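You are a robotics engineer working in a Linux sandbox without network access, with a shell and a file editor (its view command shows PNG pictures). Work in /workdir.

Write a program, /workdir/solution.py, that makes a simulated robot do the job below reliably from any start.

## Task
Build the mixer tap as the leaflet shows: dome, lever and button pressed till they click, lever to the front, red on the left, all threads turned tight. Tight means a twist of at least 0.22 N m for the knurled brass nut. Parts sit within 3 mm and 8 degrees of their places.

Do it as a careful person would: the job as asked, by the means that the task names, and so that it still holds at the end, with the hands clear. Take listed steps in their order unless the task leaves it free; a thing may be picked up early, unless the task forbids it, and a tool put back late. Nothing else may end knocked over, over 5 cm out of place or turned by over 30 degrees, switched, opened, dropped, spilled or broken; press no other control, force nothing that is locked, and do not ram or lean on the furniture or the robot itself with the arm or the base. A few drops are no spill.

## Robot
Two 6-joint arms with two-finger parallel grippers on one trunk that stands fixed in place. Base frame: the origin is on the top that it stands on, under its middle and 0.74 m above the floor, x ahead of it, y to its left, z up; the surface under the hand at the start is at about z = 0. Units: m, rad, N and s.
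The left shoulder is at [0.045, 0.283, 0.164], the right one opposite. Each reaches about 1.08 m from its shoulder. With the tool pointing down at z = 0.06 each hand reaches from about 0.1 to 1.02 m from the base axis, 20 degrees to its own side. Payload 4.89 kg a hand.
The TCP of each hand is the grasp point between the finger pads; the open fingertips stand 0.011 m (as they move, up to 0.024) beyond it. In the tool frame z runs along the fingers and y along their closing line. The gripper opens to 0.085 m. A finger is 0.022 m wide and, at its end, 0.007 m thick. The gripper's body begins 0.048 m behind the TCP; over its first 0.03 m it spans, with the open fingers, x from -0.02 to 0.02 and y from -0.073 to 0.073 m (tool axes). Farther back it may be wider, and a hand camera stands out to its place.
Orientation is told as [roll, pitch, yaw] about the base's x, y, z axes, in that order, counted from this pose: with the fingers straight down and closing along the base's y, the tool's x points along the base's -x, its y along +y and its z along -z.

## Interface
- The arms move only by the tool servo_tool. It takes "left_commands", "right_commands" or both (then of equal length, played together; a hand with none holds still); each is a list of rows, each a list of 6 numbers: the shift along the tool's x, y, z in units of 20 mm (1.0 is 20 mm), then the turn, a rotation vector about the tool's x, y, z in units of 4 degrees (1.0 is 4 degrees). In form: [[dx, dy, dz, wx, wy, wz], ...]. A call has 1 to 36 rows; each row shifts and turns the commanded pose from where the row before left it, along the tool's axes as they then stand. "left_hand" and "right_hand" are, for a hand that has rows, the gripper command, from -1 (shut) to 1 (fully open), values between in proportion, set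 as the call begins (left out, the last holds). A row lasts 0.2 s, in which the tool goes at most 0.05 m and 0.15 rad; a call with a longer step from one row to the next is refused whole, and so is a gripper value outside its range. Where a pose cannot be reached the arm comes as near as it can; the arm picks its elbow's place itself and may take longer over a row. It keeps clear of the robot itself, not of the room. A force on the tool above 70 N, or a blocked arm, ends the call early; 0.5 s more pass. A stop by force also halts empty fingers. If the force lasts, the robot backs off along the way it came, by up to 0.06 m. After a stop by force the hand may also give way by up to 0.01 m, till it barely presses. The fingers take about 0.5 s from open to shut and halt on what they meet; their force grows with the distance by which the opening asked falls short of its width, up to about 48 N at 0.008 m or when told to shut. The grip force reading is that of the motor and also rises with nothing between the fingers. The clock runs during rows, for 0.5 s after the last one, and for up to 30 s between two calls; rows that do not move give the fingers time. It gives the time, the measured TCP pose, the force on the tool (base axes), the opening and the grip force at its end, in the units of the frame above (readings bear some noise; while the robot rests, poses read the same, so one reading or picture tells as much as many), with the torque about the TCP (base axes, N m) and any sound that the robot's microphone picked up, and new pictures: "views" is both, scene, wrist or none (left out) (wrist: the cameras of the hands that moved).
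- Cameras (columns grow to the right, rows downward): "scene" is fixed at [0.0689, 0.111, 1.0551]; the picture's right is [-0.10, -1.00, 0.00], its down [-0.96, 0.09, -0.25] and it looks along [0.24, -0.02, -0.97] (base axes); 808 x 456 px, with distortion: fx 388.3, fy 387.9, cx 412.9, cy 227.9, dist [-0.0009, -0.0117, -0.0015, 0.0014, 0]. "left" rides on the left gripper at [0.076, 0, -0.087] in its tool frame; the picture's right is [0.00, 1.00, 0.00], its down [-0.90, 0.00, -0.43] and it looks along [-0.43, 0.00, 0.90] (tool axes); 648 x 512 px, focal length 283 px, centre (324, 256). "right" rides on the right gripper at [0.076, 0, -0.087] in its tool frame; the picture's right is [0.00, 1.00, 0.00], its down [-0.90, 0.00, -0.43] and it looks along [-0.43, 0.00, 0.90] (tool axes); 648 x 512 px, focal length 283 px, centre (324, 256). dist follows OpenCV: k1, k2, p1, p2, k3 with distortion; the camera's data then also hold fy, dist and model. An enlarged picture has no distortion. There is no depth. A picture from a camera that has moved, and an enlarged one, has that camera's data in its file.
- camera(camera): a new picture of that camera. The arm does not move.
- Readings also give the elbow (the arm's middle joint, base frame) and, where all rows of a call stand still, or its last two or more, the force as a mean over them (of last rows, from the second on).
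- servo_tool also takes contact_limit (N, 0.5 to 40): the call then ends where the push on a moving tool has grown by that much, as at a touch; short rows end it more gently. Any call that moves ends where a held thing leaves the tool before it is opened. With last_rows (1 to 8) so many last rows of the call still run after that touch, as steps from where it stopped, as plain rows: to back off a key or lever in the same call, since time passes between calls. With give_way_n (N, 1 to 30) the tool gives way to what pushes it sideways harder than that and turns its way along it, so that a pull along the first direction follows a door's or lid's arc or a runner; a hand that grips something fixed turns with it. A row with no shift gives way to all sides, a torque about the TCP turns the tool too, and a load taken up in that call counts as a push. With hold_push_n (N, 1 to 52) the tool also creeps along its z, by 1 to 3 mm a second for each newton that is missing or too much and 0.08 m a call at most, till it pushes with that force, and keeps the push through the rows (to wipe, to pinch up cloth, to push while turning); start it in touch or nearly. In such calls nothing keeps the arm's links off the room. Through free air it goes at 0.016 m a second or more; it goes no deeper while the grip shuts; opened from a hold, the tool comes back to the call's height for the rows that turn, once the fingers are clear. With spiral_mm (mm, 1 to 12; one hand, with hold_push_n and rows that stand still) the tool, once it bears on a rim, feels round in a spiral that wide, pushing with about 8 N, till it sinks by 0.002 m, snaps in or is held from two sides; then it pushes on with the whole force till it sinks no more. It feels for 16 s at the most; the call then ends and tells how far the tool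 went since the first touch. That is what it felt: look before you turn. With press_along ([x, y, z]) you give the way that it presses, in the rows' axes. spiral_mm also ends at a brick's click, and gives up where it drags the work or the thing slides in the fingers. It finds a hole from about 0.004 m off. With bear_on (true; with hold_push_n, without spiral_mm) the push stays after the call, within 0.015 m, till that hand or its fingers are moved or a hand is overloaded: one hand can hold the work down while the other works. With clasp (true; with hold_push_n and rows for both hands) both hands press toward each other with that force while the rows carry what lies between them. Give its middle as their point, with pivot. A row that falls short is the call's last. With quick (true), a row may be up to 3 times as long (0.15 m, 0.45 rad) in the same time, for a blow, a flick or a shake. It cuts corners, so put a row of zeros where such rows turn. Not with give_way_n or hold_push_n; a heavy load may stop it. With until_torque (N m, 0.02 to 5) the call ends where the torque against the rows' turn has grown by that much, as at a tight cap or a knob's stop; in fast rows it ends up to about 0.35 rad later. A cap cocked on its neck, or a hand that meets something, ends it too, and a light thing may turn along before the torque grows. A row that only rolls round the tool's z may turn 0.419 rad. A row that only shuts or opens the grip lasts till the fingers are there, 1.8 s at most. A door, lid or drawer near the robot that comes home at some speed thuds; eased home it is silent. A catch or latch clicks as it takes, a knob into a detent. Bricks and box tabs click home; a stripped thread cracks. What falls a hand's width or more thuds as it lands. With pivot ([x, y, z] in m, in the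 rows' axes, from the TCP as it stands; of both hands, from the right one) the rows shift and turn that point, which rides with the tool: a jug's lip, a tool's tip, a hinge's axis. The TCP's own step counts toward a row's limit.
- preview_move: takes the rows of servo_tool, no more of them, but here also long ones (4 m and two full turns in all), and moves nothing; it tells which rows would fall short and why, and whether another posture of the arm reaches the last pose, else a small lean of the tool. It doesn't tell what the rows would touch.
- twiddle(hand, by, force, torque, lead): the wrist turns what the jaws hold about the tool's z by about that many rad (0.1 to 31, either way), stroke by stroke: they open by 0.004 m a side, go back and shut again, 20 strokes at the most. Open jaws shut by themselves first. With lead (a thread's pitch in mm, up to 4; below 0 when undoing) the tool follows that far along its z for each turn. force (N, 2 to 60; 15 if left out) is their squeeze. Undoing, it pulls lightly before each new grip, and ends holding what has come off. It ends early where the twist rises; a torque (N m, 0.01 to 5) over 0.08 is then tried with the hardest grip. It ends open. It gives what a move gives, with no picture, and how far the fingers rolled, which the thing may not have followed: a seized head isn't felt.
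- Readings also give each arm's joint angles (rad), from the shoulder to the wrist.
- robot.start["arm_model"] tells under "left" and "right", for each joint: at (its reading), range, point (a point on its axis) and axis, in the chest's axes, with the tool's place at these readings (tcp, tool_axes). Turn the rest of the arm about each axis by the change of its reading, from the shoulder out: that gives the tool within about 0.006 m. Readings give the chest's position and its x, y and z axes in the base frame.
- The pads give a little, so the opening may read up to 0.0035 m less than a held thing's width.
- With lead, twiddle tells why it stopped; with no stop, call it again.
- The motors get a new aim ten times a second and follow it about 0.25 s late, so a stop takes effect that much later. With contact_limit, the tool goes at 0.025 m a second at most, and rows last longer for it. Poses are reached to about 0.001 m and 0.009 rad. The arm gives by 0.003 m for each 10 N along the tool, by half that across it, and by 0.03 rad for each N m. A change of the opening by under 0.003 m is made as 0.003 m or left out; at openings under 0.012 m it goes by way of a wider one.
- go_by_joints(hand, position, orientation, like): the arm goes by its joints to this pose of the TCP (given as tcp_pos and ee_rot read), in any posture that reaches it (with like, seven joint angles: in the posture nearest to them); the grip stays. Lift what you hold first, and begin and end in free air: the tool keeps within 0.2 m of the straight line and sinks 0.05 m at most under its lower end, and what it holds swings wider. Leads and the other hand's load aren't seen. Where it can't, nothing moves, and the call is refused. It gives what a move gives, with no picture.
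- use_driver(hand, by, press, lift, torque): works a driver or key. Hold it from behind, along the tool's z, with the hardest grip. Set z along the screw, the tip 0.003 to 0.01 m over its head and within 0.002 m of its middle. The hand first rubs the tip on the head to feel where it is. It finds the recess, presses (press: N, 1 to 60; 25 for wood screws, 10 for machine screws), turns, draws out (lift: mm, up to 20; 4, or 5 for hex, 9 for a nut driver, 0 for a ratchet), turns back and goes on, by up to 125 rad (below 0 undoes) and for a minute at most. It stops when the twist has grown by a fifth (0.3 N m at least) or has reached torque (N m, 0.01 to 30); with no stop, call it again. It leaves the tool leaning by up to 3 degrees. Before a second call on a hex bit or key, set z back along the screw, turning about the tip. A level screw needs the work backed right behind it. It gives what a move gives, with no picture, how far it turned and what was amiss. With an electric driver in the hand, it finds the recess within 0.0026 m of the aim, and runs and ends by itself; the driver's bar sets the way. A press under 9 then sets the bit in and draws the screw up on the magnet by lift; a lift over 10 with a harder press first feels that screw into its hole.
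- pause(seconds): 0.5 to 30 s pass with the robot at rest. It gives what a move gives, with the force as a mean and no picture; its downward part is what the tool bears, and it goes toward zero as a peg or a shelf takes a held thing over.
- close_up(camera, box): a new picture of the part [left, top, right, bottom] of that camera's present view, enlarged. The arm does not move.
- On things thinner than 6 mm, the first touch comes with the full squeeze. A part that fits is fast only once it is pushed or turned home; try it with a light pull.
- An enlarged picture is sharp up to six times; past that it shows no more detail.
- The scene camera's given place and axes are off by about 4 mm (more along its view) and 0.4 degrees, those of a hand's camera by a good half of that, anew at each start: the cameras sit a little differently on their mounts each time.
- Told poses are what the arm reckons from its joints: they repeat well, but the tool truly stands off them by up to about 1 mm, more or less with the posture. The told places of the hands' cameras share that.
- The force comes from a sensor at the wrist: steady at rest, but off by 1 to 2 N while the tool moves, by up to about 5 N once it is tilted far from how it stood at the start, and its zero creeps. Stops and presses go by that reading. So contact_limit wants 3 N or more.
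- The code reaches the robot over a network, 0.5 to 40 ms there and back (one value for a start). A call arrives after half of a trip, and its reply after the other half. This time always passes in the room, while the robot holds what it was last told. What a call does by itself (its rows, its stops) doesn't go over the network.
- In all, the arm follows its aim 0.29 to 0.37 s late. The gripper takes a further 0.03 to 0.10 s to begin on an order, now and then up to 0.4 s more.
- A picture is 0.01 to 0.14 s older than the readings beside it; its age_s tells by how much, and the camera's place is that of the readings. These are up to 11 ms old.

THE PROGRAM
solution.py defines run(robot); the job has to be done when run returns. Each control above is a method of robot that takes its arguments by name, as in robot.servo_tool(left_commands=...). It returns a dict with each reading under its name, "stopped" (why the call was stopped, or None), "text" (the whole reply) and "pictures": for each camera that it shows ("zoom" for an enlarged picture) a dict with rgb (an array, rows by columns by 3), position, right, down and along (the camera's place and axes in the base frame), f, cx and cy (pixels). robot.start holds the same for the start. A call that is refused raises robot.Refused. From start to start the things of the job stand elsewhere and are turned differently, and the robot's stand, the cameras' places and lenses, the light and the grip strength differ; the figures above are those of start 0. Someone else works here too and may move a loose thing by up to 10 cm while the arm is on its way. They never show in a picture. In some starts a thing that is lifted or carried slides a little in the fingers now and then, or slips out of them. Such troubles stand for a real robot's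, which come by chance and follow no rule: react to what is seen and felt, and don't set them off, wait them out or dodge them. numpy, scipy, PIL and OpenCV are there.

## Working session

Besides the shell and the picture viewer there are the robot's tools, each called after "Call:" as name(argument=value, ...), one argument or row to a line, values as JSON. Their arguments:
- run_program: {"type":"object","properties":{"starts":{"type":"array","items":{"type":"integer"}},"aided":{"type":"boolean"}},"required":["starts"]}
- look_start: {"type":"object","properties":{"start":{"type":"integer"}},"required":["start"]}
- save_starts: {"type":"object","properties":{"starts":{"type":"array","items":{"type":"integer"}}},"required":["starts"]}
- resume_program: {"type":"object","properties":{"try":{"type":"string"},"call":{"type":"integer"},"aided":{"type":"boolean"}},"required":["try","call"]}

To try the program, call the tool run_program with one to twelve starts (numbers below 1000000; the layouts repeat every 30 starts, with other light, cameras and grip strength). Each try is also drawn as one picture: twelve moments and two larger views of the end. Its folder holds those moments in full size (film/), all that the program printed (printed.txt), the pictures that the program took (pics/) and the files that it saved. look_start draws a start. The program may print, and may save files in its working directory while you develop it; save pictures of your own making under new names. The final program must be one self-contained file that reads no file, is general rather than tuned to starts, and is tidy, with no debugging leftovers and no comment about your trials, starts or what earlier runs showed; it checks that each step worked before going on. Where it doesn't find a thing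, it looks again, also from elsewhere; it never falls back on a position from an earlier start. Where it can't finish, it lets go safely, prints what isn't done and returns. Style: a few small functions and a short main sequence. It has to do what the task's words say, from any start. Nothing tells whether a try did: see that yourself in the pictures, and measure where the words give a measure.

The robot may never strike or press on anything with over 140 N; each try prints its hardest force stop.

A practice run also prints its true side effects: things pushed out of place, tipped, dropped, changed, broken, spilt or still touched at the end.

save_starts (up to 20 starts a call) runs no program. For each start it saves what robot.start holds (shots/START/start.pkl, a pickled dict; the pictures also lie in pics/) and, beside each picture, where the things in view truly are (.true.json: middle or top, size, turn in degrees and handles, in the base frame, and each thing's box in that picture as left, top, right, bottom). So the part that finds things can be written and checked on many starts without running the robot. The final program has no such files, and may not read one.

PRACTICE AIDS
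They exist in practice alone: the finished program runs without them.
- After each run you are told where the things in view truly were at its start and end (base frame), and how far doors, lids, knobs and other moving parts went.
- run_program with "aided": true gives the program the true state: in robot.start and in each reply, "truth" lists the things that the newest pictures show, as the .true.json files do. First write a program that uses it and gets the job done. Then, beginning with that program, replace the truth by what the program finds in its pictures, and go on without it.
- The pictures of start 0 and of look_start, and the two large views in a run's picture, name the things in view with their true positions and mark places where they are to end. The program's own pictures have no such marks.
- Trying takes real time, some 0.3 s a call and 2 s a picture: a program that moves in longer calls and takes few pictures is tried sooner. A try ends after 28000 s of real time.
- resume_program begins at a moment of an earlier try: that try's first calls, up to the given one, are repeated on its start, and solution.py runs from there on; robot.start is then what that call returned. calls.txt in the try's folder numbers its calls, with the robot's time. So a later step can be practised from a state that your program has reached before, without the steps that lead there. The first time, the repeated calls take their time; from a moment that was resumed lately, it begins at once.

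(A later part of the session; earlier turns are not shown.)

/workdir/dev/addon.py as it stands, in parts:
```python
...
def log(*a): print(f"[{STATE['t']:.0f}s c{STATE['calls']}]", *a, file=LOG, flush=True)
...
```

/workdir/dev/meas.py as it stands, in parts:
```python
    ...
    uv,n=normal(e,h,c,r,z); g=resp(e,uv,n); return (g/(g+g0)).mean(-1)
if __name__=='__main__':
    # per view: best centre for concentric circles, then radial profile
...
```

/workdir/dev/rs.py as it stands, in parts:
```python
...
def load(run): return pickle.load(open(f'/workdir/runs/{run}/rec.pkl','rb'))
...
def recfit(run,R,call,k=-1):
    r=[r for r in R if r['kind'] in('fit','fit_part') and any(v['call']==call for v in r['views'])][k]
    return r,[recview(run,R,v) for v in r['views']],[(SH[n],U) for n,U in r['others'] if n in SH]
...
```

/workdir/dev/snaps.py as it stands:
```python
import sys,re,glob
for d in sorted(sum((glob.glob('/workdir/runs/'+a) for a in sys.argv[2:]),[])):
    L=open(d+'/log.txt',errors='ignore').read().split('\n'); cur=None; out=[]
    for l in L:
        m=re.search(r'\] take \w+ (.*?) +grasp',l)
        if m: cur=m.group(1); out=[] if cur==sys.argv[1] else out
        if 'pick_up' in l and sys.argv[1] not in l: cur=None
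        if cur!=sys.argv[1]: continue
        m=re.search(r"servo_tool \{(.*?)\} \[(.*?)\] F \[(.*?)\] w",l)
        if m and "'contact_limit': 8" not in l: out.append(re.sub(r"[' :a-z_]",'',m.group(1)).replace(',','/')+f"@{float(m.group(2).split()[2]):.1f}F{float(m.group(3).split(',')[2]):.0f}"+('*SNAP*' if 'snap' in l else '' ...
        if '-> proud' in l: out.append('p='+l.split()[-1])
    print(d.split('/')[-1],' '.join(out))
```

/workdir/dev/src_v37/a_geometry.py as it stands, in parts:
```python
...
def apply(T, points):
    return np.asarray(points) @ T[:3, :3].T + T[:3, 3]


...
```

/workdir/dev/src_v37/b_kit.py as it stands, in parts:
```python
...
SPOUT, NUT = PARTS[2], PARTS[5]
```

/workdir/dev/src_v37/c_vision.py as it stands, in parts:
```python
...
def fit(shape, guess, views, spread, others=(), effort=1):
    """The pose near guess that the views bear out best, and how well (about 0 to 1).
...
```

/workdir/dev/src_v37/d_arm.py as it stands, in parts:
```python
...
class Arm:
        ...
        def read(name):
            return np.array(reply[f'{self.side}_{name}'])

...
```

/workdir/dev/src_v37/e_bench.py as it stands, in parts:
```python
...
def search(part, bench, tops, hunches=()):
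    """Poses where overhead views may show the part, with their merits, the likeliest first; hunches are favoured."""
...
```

```bash
cd /workdir && cat src/c_vision.py | sed -n 1,195p
```

```text
# ---------------------------------------------------------------- seeing

SEEN = 0.42     # the least quality of a fit that counts as having seen a thing


class View:
    """A picture, the pose of its camera (x right, y down, z ahead), the hand in front of it, and its edges."""

    def __init__(self, picture, camera, hand):
        self.camera, self.eye, self.hand = camera, camera[:3, 3], hand
        self.f, self.centre = picture['f'], np.array([picture['cx'], picture['cy']]) - 0.5
        self.rgb, self.fields, self.known = picture['rgb'], {}, np.zeros(picture['rgb'].shape[:2], np.uint8)
        self.size = np.array(self.rgb.shape[1::-1])
        smooth = cv2.GaussianBlur(np.log(self.rgb.astype(np.float32) + 25), (0, 0), 0.9)
        self.gx, self.gy = (cv2.Sobel(smooth, cv2.CV_32F, *d) / 8 for d in ((1, 0), (0, 1)))
        xx, yy, xy = ((a * b).sum(2) for a, b in ((self.gx, self.gx), (self.gy, self.gy), (self.gx, self.gy)))
        slope, doubled = np.sqrt(xx + yy), np.arctan2(2 * xy, xx - yy)
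        self.grain = 2 * np.median(slope[self.rgb.any(2)]) + 0.008
        across = [(1000 * slope * f(doubled / 2)).astype(np.int16) for f in (np.cos, np.sin)]
        ridge = cv2.Canny(*across, 500 * self.grain, 800 * self.grain, L2gradient=True) > 0
        self.lines = np.dstack([np.cos(doubled), np.sin(doubled)]) * (ridge * slope / (slope + self.grain))[..., None]
        r, g, b = cv2.split(cv2.GaussianBlur(self.rgb.astype(np.float32) + 8, (0, 0), 1.0))
        room = 580 - np.max([r, g, b], 0) - np.min([r, g, b], 0)    # colours pale towards white in sunlight
        self.colours = dict(blue=np.clip((b - np.maximum(r, 0.8 * g)) / np.minimum(b, room) * 4 - 0.8, 0, 1),
                            red=np.clip((r - np.maximum(g, b)) / np.minimum(r, room) * 5 - 1.4, 0, 1))

    def project(self, points):
        local = (points - self.eye) @ self.camera[:3, :3]
        return self.centre + self.f * local[..., :2] / np.maximum(local[..., 2:], MM)

    def shows(self, points):
        return (np.abs(self.project(points) - self.size / 2) < self.size / 2 - 4).all(-1)

    def across(self, points, tangents):
        """Pixels of edge points and the directions across the edges there."""
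        at = self.project(points)
        return at, unit(self.project(points + 1e-4 * tangents) - at)[..., ::-1] * (1, -1)

    def without(self, things):
        """This view less the edges that known things account for; its mask known tells where those are."""
        view = copy.copy(self)
        view.known = self.known.copy()
        for shape, T in things:
            outline = Outline(shape, T, self, things)
            ends = outline.points[:, None] + np.array([[-0.5], [0.5]]) * (outline.tangents.T * outline.lengths).T[:, None]
            cv2.polylines(view.known, np.round(self.project(apply(T, ends))).astype(np.int32), False, 1,
                          round(np.clip(2 * MM * outline.scale, 4, 12)))
        view.lines, view.fields = self.lines * (1 - view.known[..., None]), {}
        return view

    def field(self, blur):
        """Edge directions (as doubled angles), spread over blur pixels."""
        blur = 1.5 ** max(0, round(np.log(blur) / np.log(1.5)))
        if blur not in self.fields:
            field = cv2.GaussianBlur(self.lines, (0, 0), blur) * np.float32(2.5 * blur)
            self.fields[blur] = field / np.maximum(1, np.linalg.norm(field, axis=2, keepdims=True))
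        return self.fields[blur]

    def nearest_edges(self, at, normals, reach):
        """Offset along each normal to the likeliest edge, and the belief in it."""
        s = np.linspace(-reach, reach, 25)
        line = at[:, None] + s[:, None] * normals[:, None]
        gx, gy = sample(self.gx, line), sample(self.gy, line)
        u, v = normals.T[:, :, None, None]
        g, aslant = np.linalg.norm(gx * u + gy * v, axis=2), np.linalg.norm(gx * v - gy * u, axis=2)
        before, g, after = g[:, :-2], g[:, 1:-1], g[:, 2:]
        s = s[1:-1] + (s[1] - s[0]) * np.clip((after - before) / (4 * g - 2 * before - 2 * after + 1e-9), -1, 1)
        belief = ((g > before) & (g >= after) & (g > 1.5 * aslant[:, 1:-1])) * g * g / (g * g + self.grain ** 2)
        belief = belief * np.exp(-2 * (s / reach) ** 2)
        pick = np.arange(len(at)), belief.argmax(1)
        return s[pick], belief[pick]


def sample(image, pixels):
    return cv2.remap(image, pixels.astype(np.float32), None, cv2.INTER_LINEAR)


def doubled_angle(normals):
    return np.stack([normals[..., 0] ** 2 - normals[..., 1] ** 2, 2 * normals[..., 0] * normals[..., 1]], -1)


class Outline:
    """The edges and colour spots of a shape that a view shows when the shape stands about at T."""

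    def __init__(self, shape, T, view, others=()):
        def in_sight(points):
            keep = view.shows(points)
            keep[keep] = ~hidden(points[keep], view.eye, [(shape, T), *view.hand, *others])
            return keep

        eye = apply(inv(T), view.eye)
        facing = np.einsum('nij,nj->ni', shape.normals, eye - shape.points) > 0
        i = np.flatnonzero((facing[:, 0] != facing[:, 1]) | (shape.sharp & facing[:, 0]))
        i = i[in_sight(apply(T, shape.points[i]))]
        self.view, self.points, self.tangents = view, shape.points[i], shape.tangents[i]
        self.lengths = shape.lengths[i] * np.linalg.norm(np.cross(unit(eye - self.points), self.tangents), axis=1)
        spots = {colour: p[in_sight(apply(T, p))] for colour, p in shape.spots.items()}
        self.spots = {colour: p[::1 + len(p) // 16] for colour, p in spots.items() if len(p)}
        self.scale = view.f / np.linalg.norm(shape.middle - eye)

    def evenly(self, count):
        i = np.searchsorted(np.cumsum(self.lengths), np.linspace(0, self.lengths.sum(), count, endpoint=False))
        return self.points[i], self.tangents[i]

    def colour_scores(self, poses):
        score = np.zeros(len(poses))
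        for colour, spots in self.spots.items():
            at = self.view.project(spots @ poses[:, :3, :3].transpose(0, 2, 1) + poses[:, None, :3, 3])
            score += 0.2 * (sample(self.view.colours[colour], at).mean(1) - 0.5)
        return score

    def scores(self, poses, blur):
        """How well the picture bears out each of many poses, with a tolerance of blur metres."""
        points, tangents = (p @ poses[:, :3, :3].transpose(0, 2, 1) for p in self.evenly(120))
        at, normals = self.view.across(points + poses[:, None, :3, 3], tangents)
        field = sample(self.view.field(blur * self.scale), at)
        return (field * doubled_angle(normals)).sum(2).mean(1) + self.colour_scores(poses)

    def equations(self, T, pivot, reach):
        """Linear equations for the nudge that brings the edges onto those of the picture."""
        view, points = self.view, apply(T, self.points)
        at, n = view.across(points, self.tangents @ T[:3, :3].T)
        offset, belief = view.nearest_edges(at, n, reach)
        depth = (points - view.eye) @ view.camera[:3, 2:3]
        g = np.c_[n * view.f, -(n * (at - view.centre)).sum(1)] @ view.camera[:3, :3].T / depth
        return np.c_[g, np.cross(self.points - pivot, g @ T[:3, :3])], offset, belief * self.lengths


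def nudged(T, deltas, pivot):
    """T shifted by each of deltas[:, :3] and turned by deltas[:, 3:] about its own axes through pivot."""
    poses = np.tile(T, (len(deltas), 1, 1))
    poses[:, :3, :3] = T[:3, :3] @ turn(deltas[:, 3:])
    poses[:, :3, 3] = apply(T, pivot) + deltas[:, :3] - poses[:, :3, :3] @ pivot
    return poses


def polish(outlines, T, guess, pivot, spread, reaches):
    """Pulls T onto the pictures' edges; gives the pose and how well they bear it out."""
    for reach in reaches:
        J, offset, weight = map(np.concatenate, zip(*(o.equations(T, pivot, reach) for o in outlines)))
        J, whole = J * spread, sum(o.lengths.sum() for o in outlines)
        so_far = np.r_[apply(T, pivot) - apply(guess, pivot), turn_of(inv(guess) @ T)] / spread
        pull = J.T * weight * 150 / whole
        T = nudged(T, spread * np.linalg.solve(pull @ J + np.eye(6), pull @ offset - so_far)[None], pivot)[0]
    return T, weight.sum() / whole + np.mean([o.colour_scores(T[None]) for o in outlines])


def fit(shape, guess, views, spread, others=(), effort=1):
    """The pose near guess that the views bear out best, and how well (about 0 to 1).

    spread: how far guess may be off along x, y and z (mm), in tilt and about the shape's axis (degrees)."""
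    def outlines_at(T):
        return [o for o in (Outline(shape, T, view, others) for view in views) if len(o.points) > 12]

    spread = np.maximum(np.array(spread)[[0, 1, 2, 3, 3, 4]], 0.01) * np.repeat([MM, DEG], 3)
    blur = 0.1 * max(spread[:3].max(), spread[3:].max() * shape.points.std(0).max())
    random, kept, T = np.random.default_rng(effort), np.zeros((1, 6)), guess
    for width, count in zip(np.geomspace(1, 0.1, 2 + effort), itertools.chain([3000 * effort], itertools.repeat(1000))):
        outlines = outlines_at(T)
        if not outlines:
            return guess, 0.0
        deltas = np.r_[kept, kept[np.arange(count) % len(kept)] + random.uniform(-width, width, (count, 6)) * spread]
        poses = nudged(guess, deltas, shape.middle)
        order = np.argsort(-sum(o.scores(poses, blur * width) for o in outlines))
        kept, T = deltas[order[:12]], poses[order[0]]
    T, _ = best(polish(outlines, poses[i], guess, shape.middle, spread, (6, 4, 3)) for i in order[:9:4])
    outlines = outlines_at(T)
    return polish(outlines, T, guess, shape.middle, spread, (4, 3, 3, 3)) if outlines else (guess, 0.0)


def best(results):
    return max(results, key=lambda result: result[1])


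def fit_part(part, guess, views, spread, others=(), effort=1):
    """Like fit, but also tries the turns of the part that look much alike."""
    T, quality = fit(part.shape, guess, views, spread, others, effort)
    if part.rolls > 1:
        rolled = best(fit(part.shape, T @ spin(Z, 360 * k / part.rolls), views, (1, 1, 1, 2, 200 / part.rolls), others)
                      for k in range(part.rolls))
        if rolled[1] > quality + 0.08:
            return rolled
    return T, quality


def fit_widening(part, guess, views, spreads, others=()):
    """Fits with growing spreads; a wider one has to be clearly better to count."""
    fits = []
    for level, spread in enumerate(spreads):
        if level < 2 or best(fits)[1] < 1.2 * SEEN:
            T, quality = fit_part(part, guess, views, (*spread, spread[3] * part.keyed), others, effort=1 + 2 * level)
            fits.append((T, quality - 0.03 * level))
    return best(fits)
```

```bash
cd /workdir && cat > /tmp/dome2.py <<'EOF'
import sys,re,glob,numpy as np
for d in sorted(glob.glob('/workdir/runs/03[1-47]*')):
    t=open(d+'/log.txt',errors='ignore').read()
    t=t[t.index('pick_up dome'):t.index('pick_up lever')]
    t=t[t.rindex('put_on '):]
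    t=t[:t.index('inspect')]
    o=[]
    for m in re.finditer(r"servo_tool \{(.*?)\} \[(.*?)\] F (\[.*?\]) w \S+ (.*)",t):
        o.append(re.sub(r"[' :a-z_]",'',m.group(1))+'@'+m.group(2).split()[2]+m.group(3).replace(' ','')+('T' if 'stopped in row' in m.group(4) else '')+''.join(re.findall(r'\[-?0.0.*?\]',m.group(4))))
    print(d[-2:],*o)
EOF
python /tmp/dome2.py; ls runs/037_start63; grep -h -i "nut" runs/037_start63/*.txt | grep -v "^\[" | head
```

```text
14 7@152.1[-0.6,-0.2,-0.7]T 10,3@144.5[-1.4,0.9,0.3]T[-0.0003, -0.0005, -0.0032] 18@144.[-0.2,0.3,0.6]T
19 7@149.3[0.0,0.1,-0.1] 18@139.9[-4.0,-3.0,15.6]
21 7@149.1[-0.6,-1.5,0.5] 18@139.7[-3.0,-3.9,15.4]
22 7@149.[-1.1,0.0,0.8] 18@139.4[-3.7,-2.7,17.8]
23 7@148.1[-0.4,-1.0,-0.2] 18@141.6[-1.2,-0.4,-0.5]T
27 7@148.9[0.3,-0.8,-0.2] 18@139.3[0.0,-0.6,2.9]T
17 7@148.6[0.2,0.2,-0.3] 18@139.4[-2.5,-2.9,12.9]
20 7@149.4[-0.7,-0.1,-0.2] 18@138.2[-5.8,-1.2,12.8]
25 7@148.7[-0.2,0.0,-0.4] 18@138.4[-3.0,-3.9,11.9]
29 7@149.4[1.1,0.4,-0.3] 18@139.5[-2.7,-6.5,15.0]
30 7@148.6[-0.1,0.1,0.1] 18@139.2[-3.1,-3.0,15.0]
40 7@148.7[-0.7,-0.1,-0.6] 18@141.2[-0.4,0.0,-0.6]T
31 7@148.9[0.1,0.0,-0.3] 18@139.4[-3.4,-3.6,13.7]
32 7@150.5[-1.2,-1.3,3.1] 18@139.9[-4.3,-3.5,15.8]
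34 7@148.2[0.3,-0.9,0.2] 18@138.3[-2.5,-4.1,14.5]
35 7@151.9[-0.6,-0.4,0.9]T 18@144.7[0.2,0.3,0.1]T
36 7@150.2[-0.7,-1.0,2.5] 18@138.[-3.4,-3.9,14.7]
68 7@153.6[0.5,-0.5,0.3]T 10,3@139.3[0.5,-0.5,2.3]T[-0.0002, -0.0003, -0.007] 18@139.1[-1.8,-2.7,14.2]
37 7@148.5[-0.1,-0.3,-0.4] 18@138.9[-0.6,-1.1,1.3]T
39 7@150.[0.1,-0.7,-0.2] 18@140.4[-2.3,-4.3,15.7]
42 7@148.7[-0.3,-0.7,-1.0] 18@139.1[-5.3,-4.1,13.9]
43 7@149.1[-0.3,0.6,0.2] 18@139.2[-3.6,-3.1,15.2]
45 7@148.[-0.5,-1.5,0.1] 18@143.4[-0.3,-1.2,0.4]T
46 7@149.4[-0.1,-0.3,-0.1] 18@139.5[-3.4,-3.8,14.9]
48 7@148.6[-1.0,-0.3,-0.1] 18@138.7[-3.5,-3.6,14.5]
54 7@149.8[-0.3,-0.1,1.5] 18@139.1[-3.4,-3.4,16.4]
56 7@149.[0.2,0.2,-0.3] 18@139.1[-2.4,-6.8,15.4]
58 7@149.1[0.5,-0.2,-0.8] 18@138.9[-0.3,-0.7,1.4]T
63 7@152.8[0.7,-0.1,0.7]T 10,3@146.5[1.1,0.2,1.9]T[-0.0008, -0.0006, -0.0059] 18@145.8[1.2,0.2,0.6]T
71 7@149.5[0.6,0.1,-0.7] 18@139.8[0.5,-0.9,1.4]T
calls.txt
film
film.png
log.txt
pics
printed.txt
rec.pkl
snaps.pkl
solution.py
top340.png
top351.png
top42.png
top53.png
```

```bash
cd /workdir && grep -h "fit nut.*TRUE" runs/02[0-6]*/log.txt | grep -v "top" | awk '{print}' | grep " 12[0-9]\.[0-9 ]*\] yaw" | cut -c1-190 | sed 's/  */ /g' | head -40; grep -h -A3 "twiddle" runs/037_start{63,48,54}/log.txt | grep -v "inspect" | cut -c1-230 | sed 's/  */ /g'
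```

```text
[423s c243] fit nut q=0.73 d=[ 0.15 -0.47 0.03] dr=[-0.71 -0.65 0. ] mid [335.22 19.2 129.58] yaw -0.0 tilt 0.9 TRUE [336. 20. 129.] yaw 0 tilt 0 pics [243]
[525s c250] fit nut q=0.71 d=[-1.84 -1.17 -3.24] dr=[0.79 2.02 0. ] mid [333.64 17.93 126.33] yaw -0.0 tilt 1.6 TRUE [335. 20. 125.] yaw -15 tilt 0 pics [250]
[539s c261] fit nut q=0.69 d=[-0.12 -0.23 -0.54] dr=[-0.2 0.07 -0.05] mid [334.95 19.48 124.39] yaw -0.1 tilt 0.2 TRUE [335. 20. 125.] yaw -15 tilt 0 pics [261]
[307s c171] fit nut q=0.56 d=[0.4 1.08 2.48] dr=[ 1.13 0.56 -0. ] mid [385.29 20.73 127.84] yaw -0.2 tilt 1.3 TRUE [385. 20. 129.] yaw 0 tilt 0 pics [171]
[307s c171] fit nut q=0.71 d=[-0.46 -0.39 2.42] dr=[-0.05 0.39 0. ] mid [384.41 19.43 129.79] yaw -0.2 tilt 0.4 TRUE [385. 20. 129.] yaw 0 tilt 0 pics [171]
[307s c171] fit nut q=0.74 d=[-0.92 -0.84 1.05] dr=[-0.45 0.66 0. ] mid [383.99 19.02 130.41] yaw -0.2 tilt 0.8 TRUE [385. 20. 129.] yaw 0 tilt 0 pics [171]
[307s c171] fit nut q=0.73 d=[-1.01 -0.96 -0.77] dr=[-0.53 0.65 -0. ] mid [383.89 18.91 130.6 ] yaw -0.2 tilt 0.8 TRUE [385. 20. 129.] yaw 0 tilt 0 pics [171]
[412s c178] fit nut q=0.72 d=[-0.91 -0.81 0.87] dr=[ 0.3 0.67 -0. ] mid [383.99 18.96 126.24] yaw -0.2 tilt 0.7 TRUE [385. 20. 125.] yaw -14 tilt 0 pics [178]
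[412s c178] fit nut q=0.72 d=[-1.51 -1.34 -0.32] dr=[0.03 1.09 0. ] mid [383.45 18.46 127.05] yaw -0.2 tilt 1.1 TRUE [385. 20. 125.] yaw -14 tilt 0 pics [178]
[412s c178] fit nut q=0.70 d=[-1.57 -1.59 -1.95] dr=[-0.29 0.77 -0. ] mid [383.35 18.25 127.42] yaw -0.2 tilt 0.8 TRUE [385. 20. 125.] yaw -14 tilt 0 pics [178]
[412s c178] fit nut q=0.50 d=[-0.39 -0.53 -2.4 ] dr=[ 2.8 -3.03 0. ] mid [384.03 18.91 128.95] yaw -0.2 tilt 4.1 TRUE [385. 20. 125.] yaw -14 tilt 0 pics [178]
[435s c184] fit nut q=0.70 d=[-1.35 -1.32 1.02] dr=[-0.49 0.81 0. ] mid [383.58 18.55 126.39] yaw -0.2 tilt 0.9 TRUE [385. 20. 125.] yaw -14 tilt 0 pics [184]
[435s c184] fit nut q=0.71 d=[-1.35 -1.32 -1.01] dr=[-0.52 0.85 0. ] mid [383.58 18.56 126.36] yaw -0.2 tilt 1.0 TRUE [385. 20. 125.] yaw -14 tilt 0 pics [184]
[448s c195] fit nut q=0.74 d=[-0.52 -0.63 0.25] dr=[-0.4 0.4 2.15] mid [384.35 19.22 125.62] yaw 2.0 tilt 0.6 TRUE [385. 20. 125.] yaw -14 tilt 0 pics [195]
[274s c160] fit nut q=0.52 d=[-0.31 0.09 2.71] dr=[-2.03 1.6 -0. ] mid [385.06 20.15 127.73] yaw 0.1 tilt 2.6 TRUE [385. 20. 129.] yaw 0 tilt 0 pics [160]
[274s c160] fit nut q=0.72 d=[-0.51 0.18 2.7 ] dr=[-0.08 0.17 0. ] mid [384.67 19.99 129.73] yaw 0.2 tilt 0.2 TRUE [385. 20. 129.] yaw 0 tilt 0 pics [160]
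[274s c160] fit nut q=0.74 d=[-0.59 -0.18 1.25] dr=[-0.49 -0.29 0. ] mid [384.53 19.68 130.28] yaw 0.2 tilt 0.6 TRUE [385. 20. 129.] yaw 0 tilt 0 pics [160]
[274s c160] fit nut q=0.78 d=[-1.33 -0.42 -0.3 ] dr=[-0.43 0.86 0. ] mid [383.93 19.43 130.73] yaw 0.2 tilt 1.0 TRUE [385. 20. 129.] yaw 0 tilt 0 pics [160]
[376s c167] fit nut q=0.76 d=[-2.22 -1.07 1.67] dr=[-0.17 1.09 0. ] mid [383.08 18.75 126.7 ] yaw 0.2 tilt 1.1 TRUE [385. 20. 125.] yaw -15 tilt 0 pics [167]
[376s c167] fit nut q=0.76 d=[-1.85 -0.98 -0.88] dr=[-0.61 0.77 0. ] mid [383.4 18.9 126.15] yaw 0.2 tilt 1.0 TRUE [385. 20. 125.] yaw -15 tilt 0 pics [167]
[376s c167] fit nut q=0.70 d=[-1.36 -1.03 -2.94] dr=[-0.82 -0.2 0. ] mid [383.76 18.88 126.09] yaw 0.2 tilt 0.8 TRUE [385. 20. 125.] yaw -15 tilt 0 pics [167]
[376s c167] fit nut q=0.35 d=[-1.67 -0.67 -1.63] dr=[ 1.36 -1.08 -0. ] mid [383.34 18.95 129.4 ] yaw 0.1 tilt 1.7 TRUE [385. 20. 125.] yaw -15 tilt 0 pics [167]
[390s c178] fit nut q=0.74 d=[-0.7 -0.17 -0.12] dr=[-0.5 0.21 1.19] mid [384.47 19.69 124.92] yaw 1.4 tilt 0.5 TRUE [385. 20. 125.] yaw -15 tilt 0 pics [178]
[284s c168] fit nut q=0.65 d=[-0.64 -0.3 4.93] dr=[0.54 0.22 0. ] mid [384.63 69.74 129.78] yaw 0.1 tilt 0.6 TRUE [385. 70. 129.] yaw 0 tilt 0 pics [168]
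[284s c168] fit nut q=0.66 d=[-0.88 -0.62 3.27] dr=[0.14 0.37 0. ] mid [384.41 69.47 130.12] yaw 0.1 tilt 0.4 TRUE [385. 70. 129.] yaw 0 tilt 0 pics [168]
[284s c168] fit nut q=0.70 d=[-1.4 -1.22 1.97] dr=[-0.58 0.65 0. ] mid [383.92 68.96 130.82] yaw 0.1 tilt 0.9 TRUE [385. 70. 129.] yaw 0 tilt 0 pics [168]
[284s c168] fit nut q=0.73 d=[-1.42 -1.44 0.42] dr=[-0.81 0.15 0. ] mid [383.83 68.77 131.27] yaw 0.1 tilt 0.8 TRUE [385. 70. 129.] yaw 0 tilt 0 pics [168]
[384s c175] fit nut q=0.71 d=[-1.78 -1.76 1.75] dr=[-0.48 0.72 -0. ] mid [383.55 68.41 126.6 ] yaw 0.1 tilt 0.9 TRUE [385. 69. 125.] yaw -15 tilt 0 pics [175]
[384s c175] fit nut q=0.73 d=[-1.98 -1.9 0. ] dr=[-0.54 0.86 0. ] mid [383.37 68.28 126.85] yaw 0.1 tilt 1.0 TRUE [385. 69. 125.] yaw -15 tilt 0 pics [175]
[384s c175] fit nut q=0.72 d=[-1.98 -2.16 -1.6 ] dr=[-0.88 0.38 0. ] mid [383.31 68.07 127.25] yaw 0.1 tilt 1.0 TRUE [385. 69. 125.] yaw -15 tilt 0 pics [175]
[384s c175] fit nut q=0.48 d=[-0.9 -1.08 -0.81] dr=[ 3.55 -4.33 -0. ] mid [383.78 68.57 130. ] yaw -0.0 tilt 5.6 TRUE [385. 69. 125.] yaw -15 tilt 0 pics [175]
[384s c175] fit nut q=0.24 d=[-0.53 -0.26 -1.72] dr=[-0.12 1.14 0. ] mid [384.86 69.87 131.13] yaw 0.1 tilt 1.1 TRUE [385. 69. 125.] yaw -15 tilt 0 pics [175]
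[398s c186] fit nut q=0.68 d=[-0.63 -0.55 0.05] dr=[-0.13 0.26 -0.46] mid [384.64 69.58 124.9 ] yaw -0.3 tilt 0.3 TRUE [385. 69. 125.] yaw -15 tilt 0 pics [186]
[288s c169] fit nut q=0.53 d=[-0.25 -0.87 3.11] dr=[-1.88 1.88 -0. ] mid [385.1 -80.55 128.2 ] yaw 0.2 tilt 2.7 TRUE [385. -80. 129.] yaw 0 tilt 0 pics [169]
[288s c169] fit nut q=0.67 d=[ 0.15 -0.31 2.35] dr=[ 0.35 -0.21 0. ] mid [385.23 -80.29 129.45] yaw 0.2 tilt 0.4 TRUE [385. -80. 129.] yaw 0 tilt 0 pics [169]
[288s c169] fit nut q=0.73 d=[-0.7 -1.07 1.43] dr=[-0.3 0.44 0. ] mid [384.46 -80.96 130.53] yaw 0.2 tilt 0.5 TRUE [385. -80. 129.] yaw 0 tilt 0 pics [169]
[288s c169] fit nut q=0.72 d=[-0.56 -1.22 -0.32] dr=[-0.56 -0.22 0. ] mid [384.52 -81.07 130.78] yaw 0.2 tilt 0.6 TRUE [385. -80. 129.] yaw 0 tilt 0 pics [169]
[389s c176] fit nut q=0.73 d=[-1.79 -1.27 1.7 ] dr=[0.18 0.93 0. ] mid [383.44 -81.22 126.8 ] yaw 0.3 tilt 0.9 TRUE [385. -80. 125.] yaw -15 tilt 0 pics [176]
[389s c176] fit nut q=0.73 d=[-1.81 -1.28 -0.27] dr=[0.19 0.94 0. ] mid [383.42 -81.24 126.83] yaw 0.3 tilt 1.0 TRUE [385. -80. 125.] yaw -15 tilt 0 pics [176]
[389s c176] fit nut q=0.72 d=[-1.88 -1.38 -2.14] dr=[ 0.06 0.94 -0. ] mid [383.35 -81.32 126.96] yaw 0.2 tilt 0.9 TRUE [385. -80. 125.] yaw -15 tilt 0 pics [176]
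[392s c210] twiddle {} [384.5 19.6 143.6] F [0.7, 0.1, -0.2] w 73.6 ['fingers rolled: 12.008', 'strokes: 5']
[442s c211] twiddle {} [384.6 19.4 142.3] F [0.6, -0.3, -0.2] w 73.6 ['fingers rolled: 7.069', 'strokes: 5', 'stopped: the twist at the wrist rose to the torque asked for']
[447s c215] fit nut q=0.69 d=[-0.23 -0.09 -0.77] dr=[0.19 0.64 0. ] mid [384.59 19.91 124.57] yaw 0.9 tilt 0.7 pics [215]
[447s c215] fit nut q=0.67 d=[-0.64 -0.41 -2.21] dr=[-0.03 0.92 -0. ] mid [384.21 19.61 125.12] yaw 0.9 tilt 0.9 pics [215]
--
[410s c226] twiddle {} [335.2 69.7 143.5] F [-0.1, -0.4, 0.3] w 73.6 ['fingers rolled: 12.008', 'strokes: 6']
[450s c227] twiddle {} [335.5 69.7 142.1] F [-0.6, -0.5, 0.0] w 73.6 ['fingers rolled: 6.685', 'strokes: 5', 'stopped: the twist at the wrist rose to the torque asked for']
[454s c231] fit nut q=0.75 d=[-0.6 -0.63 0.12] dr=[-0.61 0.94 0. ] mid [334.58 69.37 125.26] yaw -0.0 tilt 1.1 pics [231]
[454s c231] fit nut q=0.74 d=[-1.04 -0.8 -1.24] dr=[-0.35 1.26 0. ] mid [334.18 69.17 125.9 ] yaw -0.0 tilt 1.3 pics [231]
--
[557s c275] twiddle {} [334.5 -30.7 144.3] F [0.8, -0.1, 0.2] w 73.6 ['fingers rolled: 12.008', 'strokes: 5']
[604s c276] twiddle {} [334.5 -30.4 142.3] F [0.2, 0.2, -0.5] w 74.0 ['fingers rolled: 6.842', 'strokes: 5', 'stopped: the twist at the wrist rose to the torque asked for']
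[608s c280] fit nut q=0.74 d=[-0.89 -0.27 -0.1 ] dr=[-0.45 0.91 -0. ] mid [333.89 -30.49 125.07] yaw -0.0 tilt 1.0 pics [280]
[608s c280] fit nut q=0.73 d=[-0.97 -0.56 -1.58] dr=[-0.82 0.36 0. ] mid [333.73 -30.73 125.59] yaw -0.0 tilt 0.9 pics [280]
```

```bash
cd /workdir && cat dev/rs.py | head -70; ls runs/037_start63/pics | sed -n 1,200p | tr '\n' ' ' | cut -c1-1500
```

```text
# helpers to replay recorded searches / fits
exec(open('/workdir/dev/eng.py').read())
import os
BYNAME={p.name:p for p in PARTS}
SH={**{p.name:p.shape for p in PARTS},'BOARD':BOARD,'COLUMN':COLUMN,'LEAFLET':LEAFLET,'HOLDERS':HOLDERS}
TRUE = {'base ring': 'tap base ring', 'spout': 'tap spout', 'cartridge': 'tap cartridge', 'nut': 'knurled brass nut', 'dome': 'tap dome', 'lever': 'tap lever', 'button': 'hot and cold button'}
def load(run): return pickle.load(open(f'/workdir/runs/{run}/rec.pkl','rb'))
def topview(run,R,call):
    r=next(r for r in R if r['kind']=='top' and r['call']==call)
    rgb=cv2.imread(f'/workdir/runs/{run}/{call}.png')[...,::-1].copy()
    return View(dict(rgb=rgb,f=r['f'],cx=r['centre'][0]+.5,cy=r['centre'][1]+.5),r['camera'],[(hand_shape(85,slice(9)),r['tool'])])
def bench_of(r):
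    b=Bench(r['board'],r['leaflet']); b.places={BYNAME[k]:v for k,v in r['places'].items()}; return b
def mid(shape,T): return apply(T,(shape.cloud.min(0)+shape.cloud.max(0))/2)
def picfile(run,call):
    import re
    fs=sorted(glob.glob(f'/workdir/runs/{run}/pics/*_zoom.png')+glob.glob(f'/workdir/runs/{run}/pics/*_left.png')+glob.glob(f'/workdir/runs/{run}/pics/*_right.png'),key=lambda f:int(os.path.basename(f).split('_')[0]))
    fs=[f for f in fs if not os.path.basename(f).startswith('000')]
    calls=[int(l.split()[0]) for l in open(f'/workdir/runs/{run}/calls.txt') if l.split()[-1] in('close_up','camera')]
    return fs[calls.index(call)]
def recview(run,R,v):
    if isinstance(v['call'],str): return topview(run,R,v['call'])
    rgb=cv2.imread(picfile(run,v['call']))[...,::-1].copy()
    w=View(dict(rgb=rgb,f=v['f'],cx=v['centre'][0]+.5,cy=v['centre'][1]+.5),v['camera'],[(hand_shape(v['opening'],slice(9)),v['tool'])]); w.call=v['call']; return w
def recfit(run,R,call,k=-1):
    r=[r for r in R if r['kind'] in('fit','fit_part') and any(v['call']==call for v in r['views'])][k]
    return r,[recview(run,R,v) for v in r['views']],[(SH[n],U) for n,U in r['others'] if n in SH]
def showfits(run,calls,out='/tmp/m.png',cols=3,h=420):
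    R=load(run); ims=[]
    for c in calls:
        r,vs,o=recfit(run,R,c); v=next(v for v in vs if v.call==c)
        ims.append(label(draw(v,[(SH[r['name']],r['T'])],o),f"{c} {r['name']} {r['q']:.2f}"))
    mont(ims,out,cols,h)
000_left.json 000_left.png 000_right.json 000_right.png 000_scene.json 000_scene.png 005_left.json 005_left.png 010_zoom.json 010_zoom.png 013_zoom.json 013_zoom.png 017_zoom.json 017_zoom.png 021_zoom.json 021_zoom.png 024_zoom.json 024_zoom.png 031_zoom.json 031_zoom.png 035_zoom.json 035_zoom.png 039_zoom.json 039_zoom.png 043_zoom.json 043_zoom.png 046_zoom.json 046_zoom.png 052_left.json 052_left.png 053_zoom.json 053_zoom.png 054_zoom.json 054_zoom.png 055_zoom.json 055_zoom.png 056_zoom.json 056_zoom.png 057_zoom.json 057_zoom.png 058_zoom.json 058_zoom.png 064_right.json 064_right.png 065_zoom.json 065_zoom.png 066_zoom.json 066_zoom.png 067_zoom.json 067_zoom.png 068_zoom.json 068_zoom.png 069_zoom.json 069_zoom.png 070_zoom.json 070_zoom.png 077_zoom.json 077_zoom.png 086_zoom.json 086_zoom.png 087_zoom.json 087_zoom.png 101_zoom.json 101_zoom.png 105_zoom.json 105_zoom.png 106_zoom.json 106_zoom.png 115_zoom.json 115_zoom.png 116_zoom.json 116_zoom.png 129_zoom.json 129_zoom.png 133_zoom.json 133_zoom.png 134_zoom.json 134_zoom.png 143_zoom.json 143_zoom.png 144_zoom.json 144_zoom.png 145_zoom.json 145_zoom.png 157_zoom.json 157_zoom.png 158_zoom.json 158_zoom.png 162_zoom.json 162_zoom.png 163_zoom.json 163_zoom.png 172_zoom.json 172_zoom.png 173_zoom.json 173_zoom.png 185_zoom.json 185_zoom.png 191_zoom.json 191_zoom.png 200_zoom.json 200_zoom.png 201_zoom.json 201_zoom.png 214_zoom.json 214_zoom.png 217_zoom.json 217_zoom.png 226_zoom.json 226_zoom.png 227_zoom.
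```

```bash
cd /workdir && cat > /tmp/dome3.py <<'EOF'
exec(open('/workdir/dev/rs.py').read())
import re
from multiprocessing import Pool
V=lambda s:np.array([float(x) for x in s.replace(',',' ').split()])
def one(d):
    run=d.split('/')[-1]
    t=open(d+'/log.txt',errors='ignore').read()
    t=t[t.index('pick_up dome'):t.index('pick_up lever')]
    t=t[t.rindex('take '):]
    c=int(re.search(r'fit nut q=.*pics \[(\d+)',t).group(1)); ci=int(re.findall(r'INHAND.*pics \[(\d+)',t)[-1])
    p=float(re.search(r'proud (\S+)',t).group(1)); touch='stopped in row' in re.search(r"'contact_limit': 7.*",t).group(0)
    R=load(run); r,vs,o=recfit(run,R,c); ri,vi,oi=recfit(run,R,ci,0)
    top=lambda T:apply(T,(0,0,.015))*1e3
    out=dict(run=run,p=p,touch=touch,guess=top(r['guess']),used=top(r['T']),tool=r['views'][0]['tool'],held0=ri['guess'],held=[x for x in R if x['kind']=='fit_part' and any(v['call']==ci for v in x['views'])][0]['T'],eye=vs[0].eye*1e3)
    for sz in (0.3,0.1):
        T,q=fit(NUT.shape,r['guess'],vs,(4,4,sz,0.1,3),o,2); out[sz]=top(T),q
    return out
if __name__=='__main__':
    res=Pool(6).map(one,sorted(glob.glob('/workdir/runs/03[1-47]*')))
    pickle.dump(res,open('/tmp/dome3.pkl','wb'))
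    for o in sorted(res,key=lambda o:-o['p']-3*o['touch']):
        u=o['tool'][:3,0]; ax=np.array([-u[:2],[u[1],-u[0]]])
        f=lambda p:np.round(np.r_[ax@(p-o['used'])[:2],p[2]],2)
        print(o['run'][-2:],o['p'],int(o['touch']),'used z %.1f'%o['used'][2],'col',f(o['guess'])[:2],'z.3',f(o[0.3][0]),'z.1',f(o[0.1][0]),'dheld',np.round((o['held']-o['held0'])[:3,3]*1e3,2),'eye',f(o['eye']).round())
EOF
time python /tmp/dome3.py
```

```text
63 8.53 1 used z 130.7 col [0.22 0.24] z.3 [ -0.09   0.05 132.57] z.1 [ -0.11   0.03 132.72] dheld [ 0.22  0.65 -0.04] eye [-36.   1. 286.]
35 7.88 1 used z 131.0 col [0.1  0.01] z.3 [  0.04   0.07 132.42] z.1 [  0.02   0.1  132.49] dheld [ 0.06 -0.33 -0.22] eye [-35.  -2. 283.]
14 6.64 1 used z 130.4 col [-0.06  0.13] z.3 [  0.01   0.06 132.05] z.1 [ -0.05   0.04 132.29] dheld [ 0.28 -0.51  0.44] eye [-35.   1. 284.]
45 5.77 0 used z 130.6 col [ 0.35 -0.15] z.3 [  0.02   0.03 131.81] z.1 [ -0.06   0.05 132.13] dheld [ 0.23 -0.41 -0.27] eye [-37.  -1. 284.]
68 1.46 1 used z 131.2 col [ 0.34 -0.25] z.3 [ -0.02   0.1  132.02] z.1 [ -0.08  -0.05 132.45] dheld [-0.11 -0.38 -0.08] eye [-37.  -1. 287.]
23 4.2 0 used z 130.8 col [ 0.56 -0.13] z.3 [  0.03   0.01 132.09] z.1 [ -0.01   0.08 132.32] dheld [-0.11 -0.46  0.25] eye [-35.   1. 288.]
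40 3.44 0 used z 131.5 col [0.19 0.24] z.3 [ -0.06   0.13 132.95] z.1 [ -0.03   0.1  132.76] dheld [-0.23  0.53  0.23] eye [-33.   1. 283.]
39 2.08 0 used z 131.4 col [ 0.72 -0.2 ] z.3 [  0.06   0.08 132.52] z.1 [  0.06   0.08 132.5 ] dheld [-0.55 -0.35  0.35] eye [-35.  -2. 283.]
27 1.95 0 used z 131.3 col [ 0.72 -0.31] z.3 [  0.01   0.04 132.73] z.1 [  0.01   0.04 132.7 ] dheld [ 0.14  0.05 -0.12] eye [-38.  -1. 293.]
22 1.94 0 used z 130.8 col [0.09 0.24] z.3 [  0.01  -0.01 132.55] z.1 [  0.04  -0.01 132.46] dheld [-0.03 -0.01 -0.1 ] eye [-36.   2. 284.]
21 1.88 0 used z 132.6 col [0.68 0.1 ] z.3 [  0.     0.01 132.92] z.1 [  0.01   0.08 132.78] dheld [0.35 0.53 0.18] eye [-34.  -2. 282.]
71 1.86 0 used z 130.7 col [ 0.39 -0.37] z.3 [ -0.03   0.08 132.59] z.1 [ -0.05   0.14 132.61] dheld [ 0.39  0.53 -0.21] eye [-31.   2. 280.]
29 1.84 0 used z 132.0 col [-0.05 -0.23] z.3 [ -0.04   0.03 132.25] z.1 [ -0.05   0.04 132.37] dheld [-0.04 -0.85  0.12] eye [-35.  -2. 284.]
48 1.84 0 used z 131.4 col [0.3  0.34] z.3 [ -0.01   0.05 132.8 ] z.1 [ -0.06   0.09 132.69] dheld [0.14 0.17 0.07] eye [-38.  -1. 289.]
19 1.81 0 used z 131.5 col [0.88 0.55] z.3 [  0.02   0.11 132.71] z.1 [  0.03   0.1  132.69] dheld [-0.04  0.45  0.31] eye [-36.   0. 287.]
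37 1.79 0 used z 130.7 col [0.03 0.29] z.3 [ -0.03  -0.01 132.05] z.1 [ -0.08  -0.01 132.34] dheld [ 0.03 -0.24  0.01] eye [-35.  -1. 281.]
56 1.76 0 used z 130.8 col [ 0.38 -0.15] z.3 [ -0.04   0.1  132.22] z.1 [ -0.06   0.1  132.41] dheld [0.06 0.13 0.13] eye [-35.  -2. 285.]
17 1.71 0 used z 131.2 col [-0.15  0.28] z.3 [  0.07   0.02 132.53] z.1 [  0.06   0.02 132.56] dheld [-0.26  0.36 -0.08] eye [-35.   0. 284.]
43 1.69 0 used z 131.2 col [ 0.3  -0.88] z.3 [  0.01   0.05 132.74] z.1 [  0.02   0.05 132.62] dheld [-0.03  0.44  0.07] eye [-33.  -2. 285.]
31 1.63 0 used z 132.3 col [-0.01  0.29] z.3 [  0.01  -0.   132.59] z.1 [  0.04   0.02 132.66] dheld [ 0.08 -0.35  0.09] eye [-32.  -0. 287.]
30 1.6 0 used z 130.9 col [ 0.36 -0.02] z.3 [ -0.09   0.05 132.79] z.1 [ -0.03   0.01 132.71] dheld [ 0.11  0.59 -0.19] eye [-37.   0. 289.]
42 1.58 0 used z 131.4 col [ 0.09 -0.18] z.3 [ -0.04   0.03 132.6 ] z.1 [ -0.02   0.03 132.7 ] dheld [-0.03  0.16 -0.01] eye [-35.   2. 288.]
46 1.57 0 used z 130.8 col [0.21 0.19] z.3 [  0.     0.08 132.16] z.1 [ -0.06   0.08 132.39] dheld [-0.11  0.42  0.36] eye [-37.   2. 288.]
32 1.54 0 used z 131.4 col [-0.   -0.29] z.3 [  0.01   0.03 132.91] z.1 [ -0.04   0.06 132.86] dheld [-0.2  -0.04  0.  ] eye [-36.   1. 286.]
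58 1.46 0 used z 130.5 col [ 0.02 -0.37] z.3 [ -0.08  -0.02 131.9 ] z.1 [ -0.14  -0.04 132.29] dheld [0.01 0.17 0.13] eye [-37.   1. 286.]
34 1.41 0 used z 130.5 col [ 0.6  -0.18] z.3 [  0.02  -0.03 131.9 ] z.1 [ -0.1    0.05 132.42] dheld [-0.42  0.09 -0.2 ] eye [-35.  -0. 286.]
54 1.37 0 used z 130.9 col [ 0.1  -0.22] z.3 [  0.01  -0.01 132.23] z.1 [ -0.05  -0.02 132.56] dheld [ 0.08 -0.05  0.1 ] eye [-33.   3. 288.]
25 0.78 0 used z 130.7 col [-0.27 -0.17] z.3 [ -0.04   0.11 131.88] z.1 [ -0.06   0.09 132.18] dheld [ 0.23 -0.13  0.42] eye [-35.   0. 284.]
20 0.66 0 used z 131.4 col [0.03 0.52] z.3 [  0.01   0.03 132.18] z.1 [ -0.08   0.02 132.4 ] dheld [-0.11  0.09  0.29] eye [-33.  -1. 284.]
36 0.48 0 used z 130.7 col [ 0.95 -0.21] z.3 [ -0.05   0.06 131.97] z.1 [ -0.12   0.07 132.24] dheld [0.42 0.45 0.02] eye [-38.  -4. 289.]
real	0m12.297s
user	0m18.696s
sys	0m2.834s
```

```bash
cd /workdir && python dev/snaps.py lever '03[1-47]*' | cut -c5-150; python dev/snaps.py button '03[1-47]*' | cut -c5-150
```

```text
start14 7@181.7F-1 10/3@173.4F1 18@173.2F13 p=1.03 5@194.5F1 20@194.3F20 35@193.2F36*SNAP* p=-0.08
start19 7@178.4F-1 18@173.0F12 p=1.49 5@194.4F1 20@194.2F19 35@192.9F36*SNAP* p=0.11
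start21 7@178.9F0 18@173.2F13 p=0.68 5@194.1F3 20@193.8F22 35@192.8F34*SNAP* p=-0.44
start22 7@177.5F-1 18@172.9F10 p=0.92 5@194.4F2 20@194.1F20 35@192.9F34*SNAP* p=0.03
start23 7@179.2F-0 18@172.8F12 p=0.59 5@194.5F1 20@194.1F21 35@193.0F35*SNAP* p=-0.65
start27 7@178.5F-1 18@172.6F13 p=0.57 5@194.7F1 20@193.4F21*SNAP* p=-0.44
start17 7@178.0F-2 18@172.6F12 p=0.64 5@194.5F1 20@194.3F21 35@193.3F35*SNAP* p=-0.74
start20 7@178.8F-1 18@173.9F12 p=1.09 5@194.6F1 20@194.4F22 35@193.6F36*SNAP* p=-0.0
start25 7@178.9F-1 18@173.5F14 p=0.29 5@194.8F1 20@194.5F19 35@194.4F35 52@193.3F52*SNAP* p=-0.14
start29 7@181.8F-1 18@173.5F12 p=0.96 5@194.4F1 20@194.1F19 35@194.0F35 52@192.9F51*SNAP* p=0.03
start30 7@178.3F-0 18@172.7F12 p=1.05 5@194.4F1 20@193.4F18*SNAP* p=-0.08
start40 7@178.0F-1 18@173.0F14 p=1.3 5@194.7F1 20@193.4F18*SNAP* p=0.23
start31 7@179.1F-1 18@172.4F13 p=0.33 5@194.6F1 20@194.3F19 35@193.3F35*SNAP* p=-0.8
start32 7@178.8F-1 18@173.1F12 p=0.75 5@194.5F1 20@193.2F19*SNAP* p=-0.03
start34 7@178.0F-1 18@172.2F12 p=0.84 5@194.2F1 20@194.0F21 35@193.8F35 52@193.0F53*SNAP* p=-0.38
start35 7@178.0F-1 18@172.9F12 p=1.2 5@194.6F2 20@194.2F20 35@193.4F36*SNAP* p=0.12
start36 7@182.4F1 10/3@174.2F2 18@173.7F13 p=0.8 5@194.3F1 20@193.9F21 35@193.0F35*SNAP* p=-0.22
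start68 7@182.6F-1 10/3@173.6F2 18@173.5F14 p=0.55 5@194.4F2 20@194.1F21 35@193.1F36*SNAP* p=-0.76
start37 7@177.4F-1 18@171.2F13 p=0.33 5@194.3F0 20@193.0F20*SNAP* p=-0.4
start39 7@178.3F-1 18@172.9F13 p=1.6 5@194.6F2 20@194.3F20 35@193.4F35*SNAP* p=0.3
start42 7@179.1F-2 18@174.3F12 p=0.84 5@194.4F-0 20@194.1F22 35@192.9F36*SNAP* p=-0.52
start43 7@178.2F-1 18@173.2F13 p=1.15 5@194.5F2 20@194.3F20 35@193.4F36*SNAP* p=0.14
start45 7@178.2F-1 18@172.7F12 p=0.87 5@194.2F1 20@194.0F20 35@193.8F34 52@192.8F52*SNAP* p=0.02
start46 7@180.3F4 18@172.1F1 p=0.83 5@194.1F1 20@193.8F20 35@192.9F34*SNAP* p=-0.43
start48 7@178.3F-2 18@173.2F11 p=0.77 5@194.8F1 20@193.2F21*SNAP* p=-0.32
start54 7@178.0F-1 18@172.6F13 p=0.12 5@194.2F1 20@194.0F21 35@193.9F35 52@193.0F53*SNAP* p=-1.13
start56 7@178.3F-1 18@172.6F12 p=1.25 5@194.4F1 20@194.1F19 35@193.0F34*SNAP* p=-0.06
start58 7@181.7F5 18@173.4F17 p=-0.33 5@194.2F1 20@193.9F20 35@192.9F35*SNAP* p=-1.24
start63 7@178.2F-1 18@173.0F15 p=0.82 5@194.6F1 20@194.3F20 35@193.3F36*SNAP* p=-0.28
start71 7@182.0F0 10/3@173.6F1 18@173.4F15 p=1.03 5@194.5F0 20@193.1F20*SNAP* p=-0.17
start14 7@195.8F0 18@195.8F0 p=1.01 5@203.4F2 20@202.9F19 35@202.0F36*SNAP* p=0.29
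start19 7@196.7F3 18@195.8F13*SNAP* p=0.01 5@202.2F1 20@201.9F20 p=0.07
start21 7@196.2F5 18@196.2F5 p=1.06 5@203.3F2 20@201.8F18*SNAP* p=-0.17
start22 7@195.2F2 p=1.28 5@203.3F2 20@202.8F19 35@201.6F34*SNAP* p=0.08
start23 7@196.3F4 18@196.1F16 p=0.95 5@203.6F1 20@201.9F21*SNAP* p=-0.15
start27 7@195.9F1 18@195.9F3 p=1.22 5@203.7F1 20@203.2F20 35@202.0F35*SNAP* p=-0.01
start17 7@196.2F3 18@196.0F14 p=0.72 5@203.5F1 20@202.0F19*SNAP* p=-0.02
start20 7@196.1F4 18@196.1F5 p=1.41 5@203.9F1 20@203.4F20 35@202.2F36*SNAP* p=0.35
start25 7@196.2F4 18@195.9F16 p=1.1 5@203.7F2 20@202.3F19*SNAP* p=0.11
start29 7@196.5F3 18@196.4F14 p=0.91 5@203.3F2 20@202.9F19 35@201.7F35*SNAP* p=-0.17
start30 7@196.6F3 18@196.4F15 p=1.13 5@203.5F2 20@202.9F19 35@201.7F36*SNAP* p=-0.34
start40 7@195.3F3 p=1.25 5@203.8F1 20@202.2F19*SNAP* p=0.4
start31 7@196.7F3 18@196.5F14 p=0.78 5@203.6F1 20@202.1F21*SNAP* p=-0.05
start32 7@196.6F3 18@196.6F2 p=0.79 5@203.4F1 20@202.0F21*SNAP* p=0.25
start34 7@196.3F3 18@196.0F12 p=0.81 5@203.5F1 20@201.8F19*SNAP* p=-0.46
start35 7@197.1F2 18@195.7F15*SNAP* p=0.08 5@202.4F2 20@202.1F20 p=-0.18
start36 7@197.5F4 p=1.0 5@203.4F2 20@202.9F20 35@201.7F36*SNAP* p=-0.33
start68 7@197.8F0 p=0.57 5@203.5F2 20@201.9F19*SNAP* p=-0.04
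start37 7@195.4F2 18@195.4F3 p=0.96 5@203.3F1 20@201.8F19*SNAP* p=-0.11
start39 7@195.2F4 p=1.38 5@203.5F1 20@201.9F19*SNAP* p=0.3
start42 7@197.5F4 18@197.5F4 p=0.62 5@203.5F0 20@203.0F20 35@201.8F34*SNAP* p=-0.05
start43 7@197.3F-0 18@196.4F-0 p=0.86 5@203.8F1 20@203.3F20 35@202.2F36*SNAP* p=0.24
start45 7@196.3F3 18@196.0F16 @196.3F0*SNAP* p=0.75 5@203.4F2 20@203.1F20 p=0.85
start46 7@196.4F2 18@196.2F15 p=1.08 5@203.3F1 20@201.7F20*SNAP* p=-0.17
start48 7@196.4F3 18@196.2F17 p=1.05 5@203.9F1 20@203.4F19 35@201.8F35*SNAP* p=-0.02
start54 7@197.6F1 18@197.4F16 p=0.6 5@203.3F2 20@202.5F20 35@201.6F36*SNAP* p=-0.7 25@138.0F2
start56 7@195.5F4 18@195.5F3 p=1.14 5@203.4F2 20@203.0F20 35@201.8F34*SNAP* p=0.09
start58 7@196.4F0 18@196.4F-1 p=0.75 5@203.4F0 20@202.9F22 35@201.6F37*SNAP* p=-0.48
start63 7@196.3F5 18@196.3F5 p=0.78 5@203.5F2 20@203.0F20 35@202.0F36*SNAP* p=-0.05
start71 7@200.0F-1 10/3@198.3F0 18@198.1F16 p=1.32 5@203.4F1 20@202.9F20 35@201.7F34*SNAP* p=0.06
```

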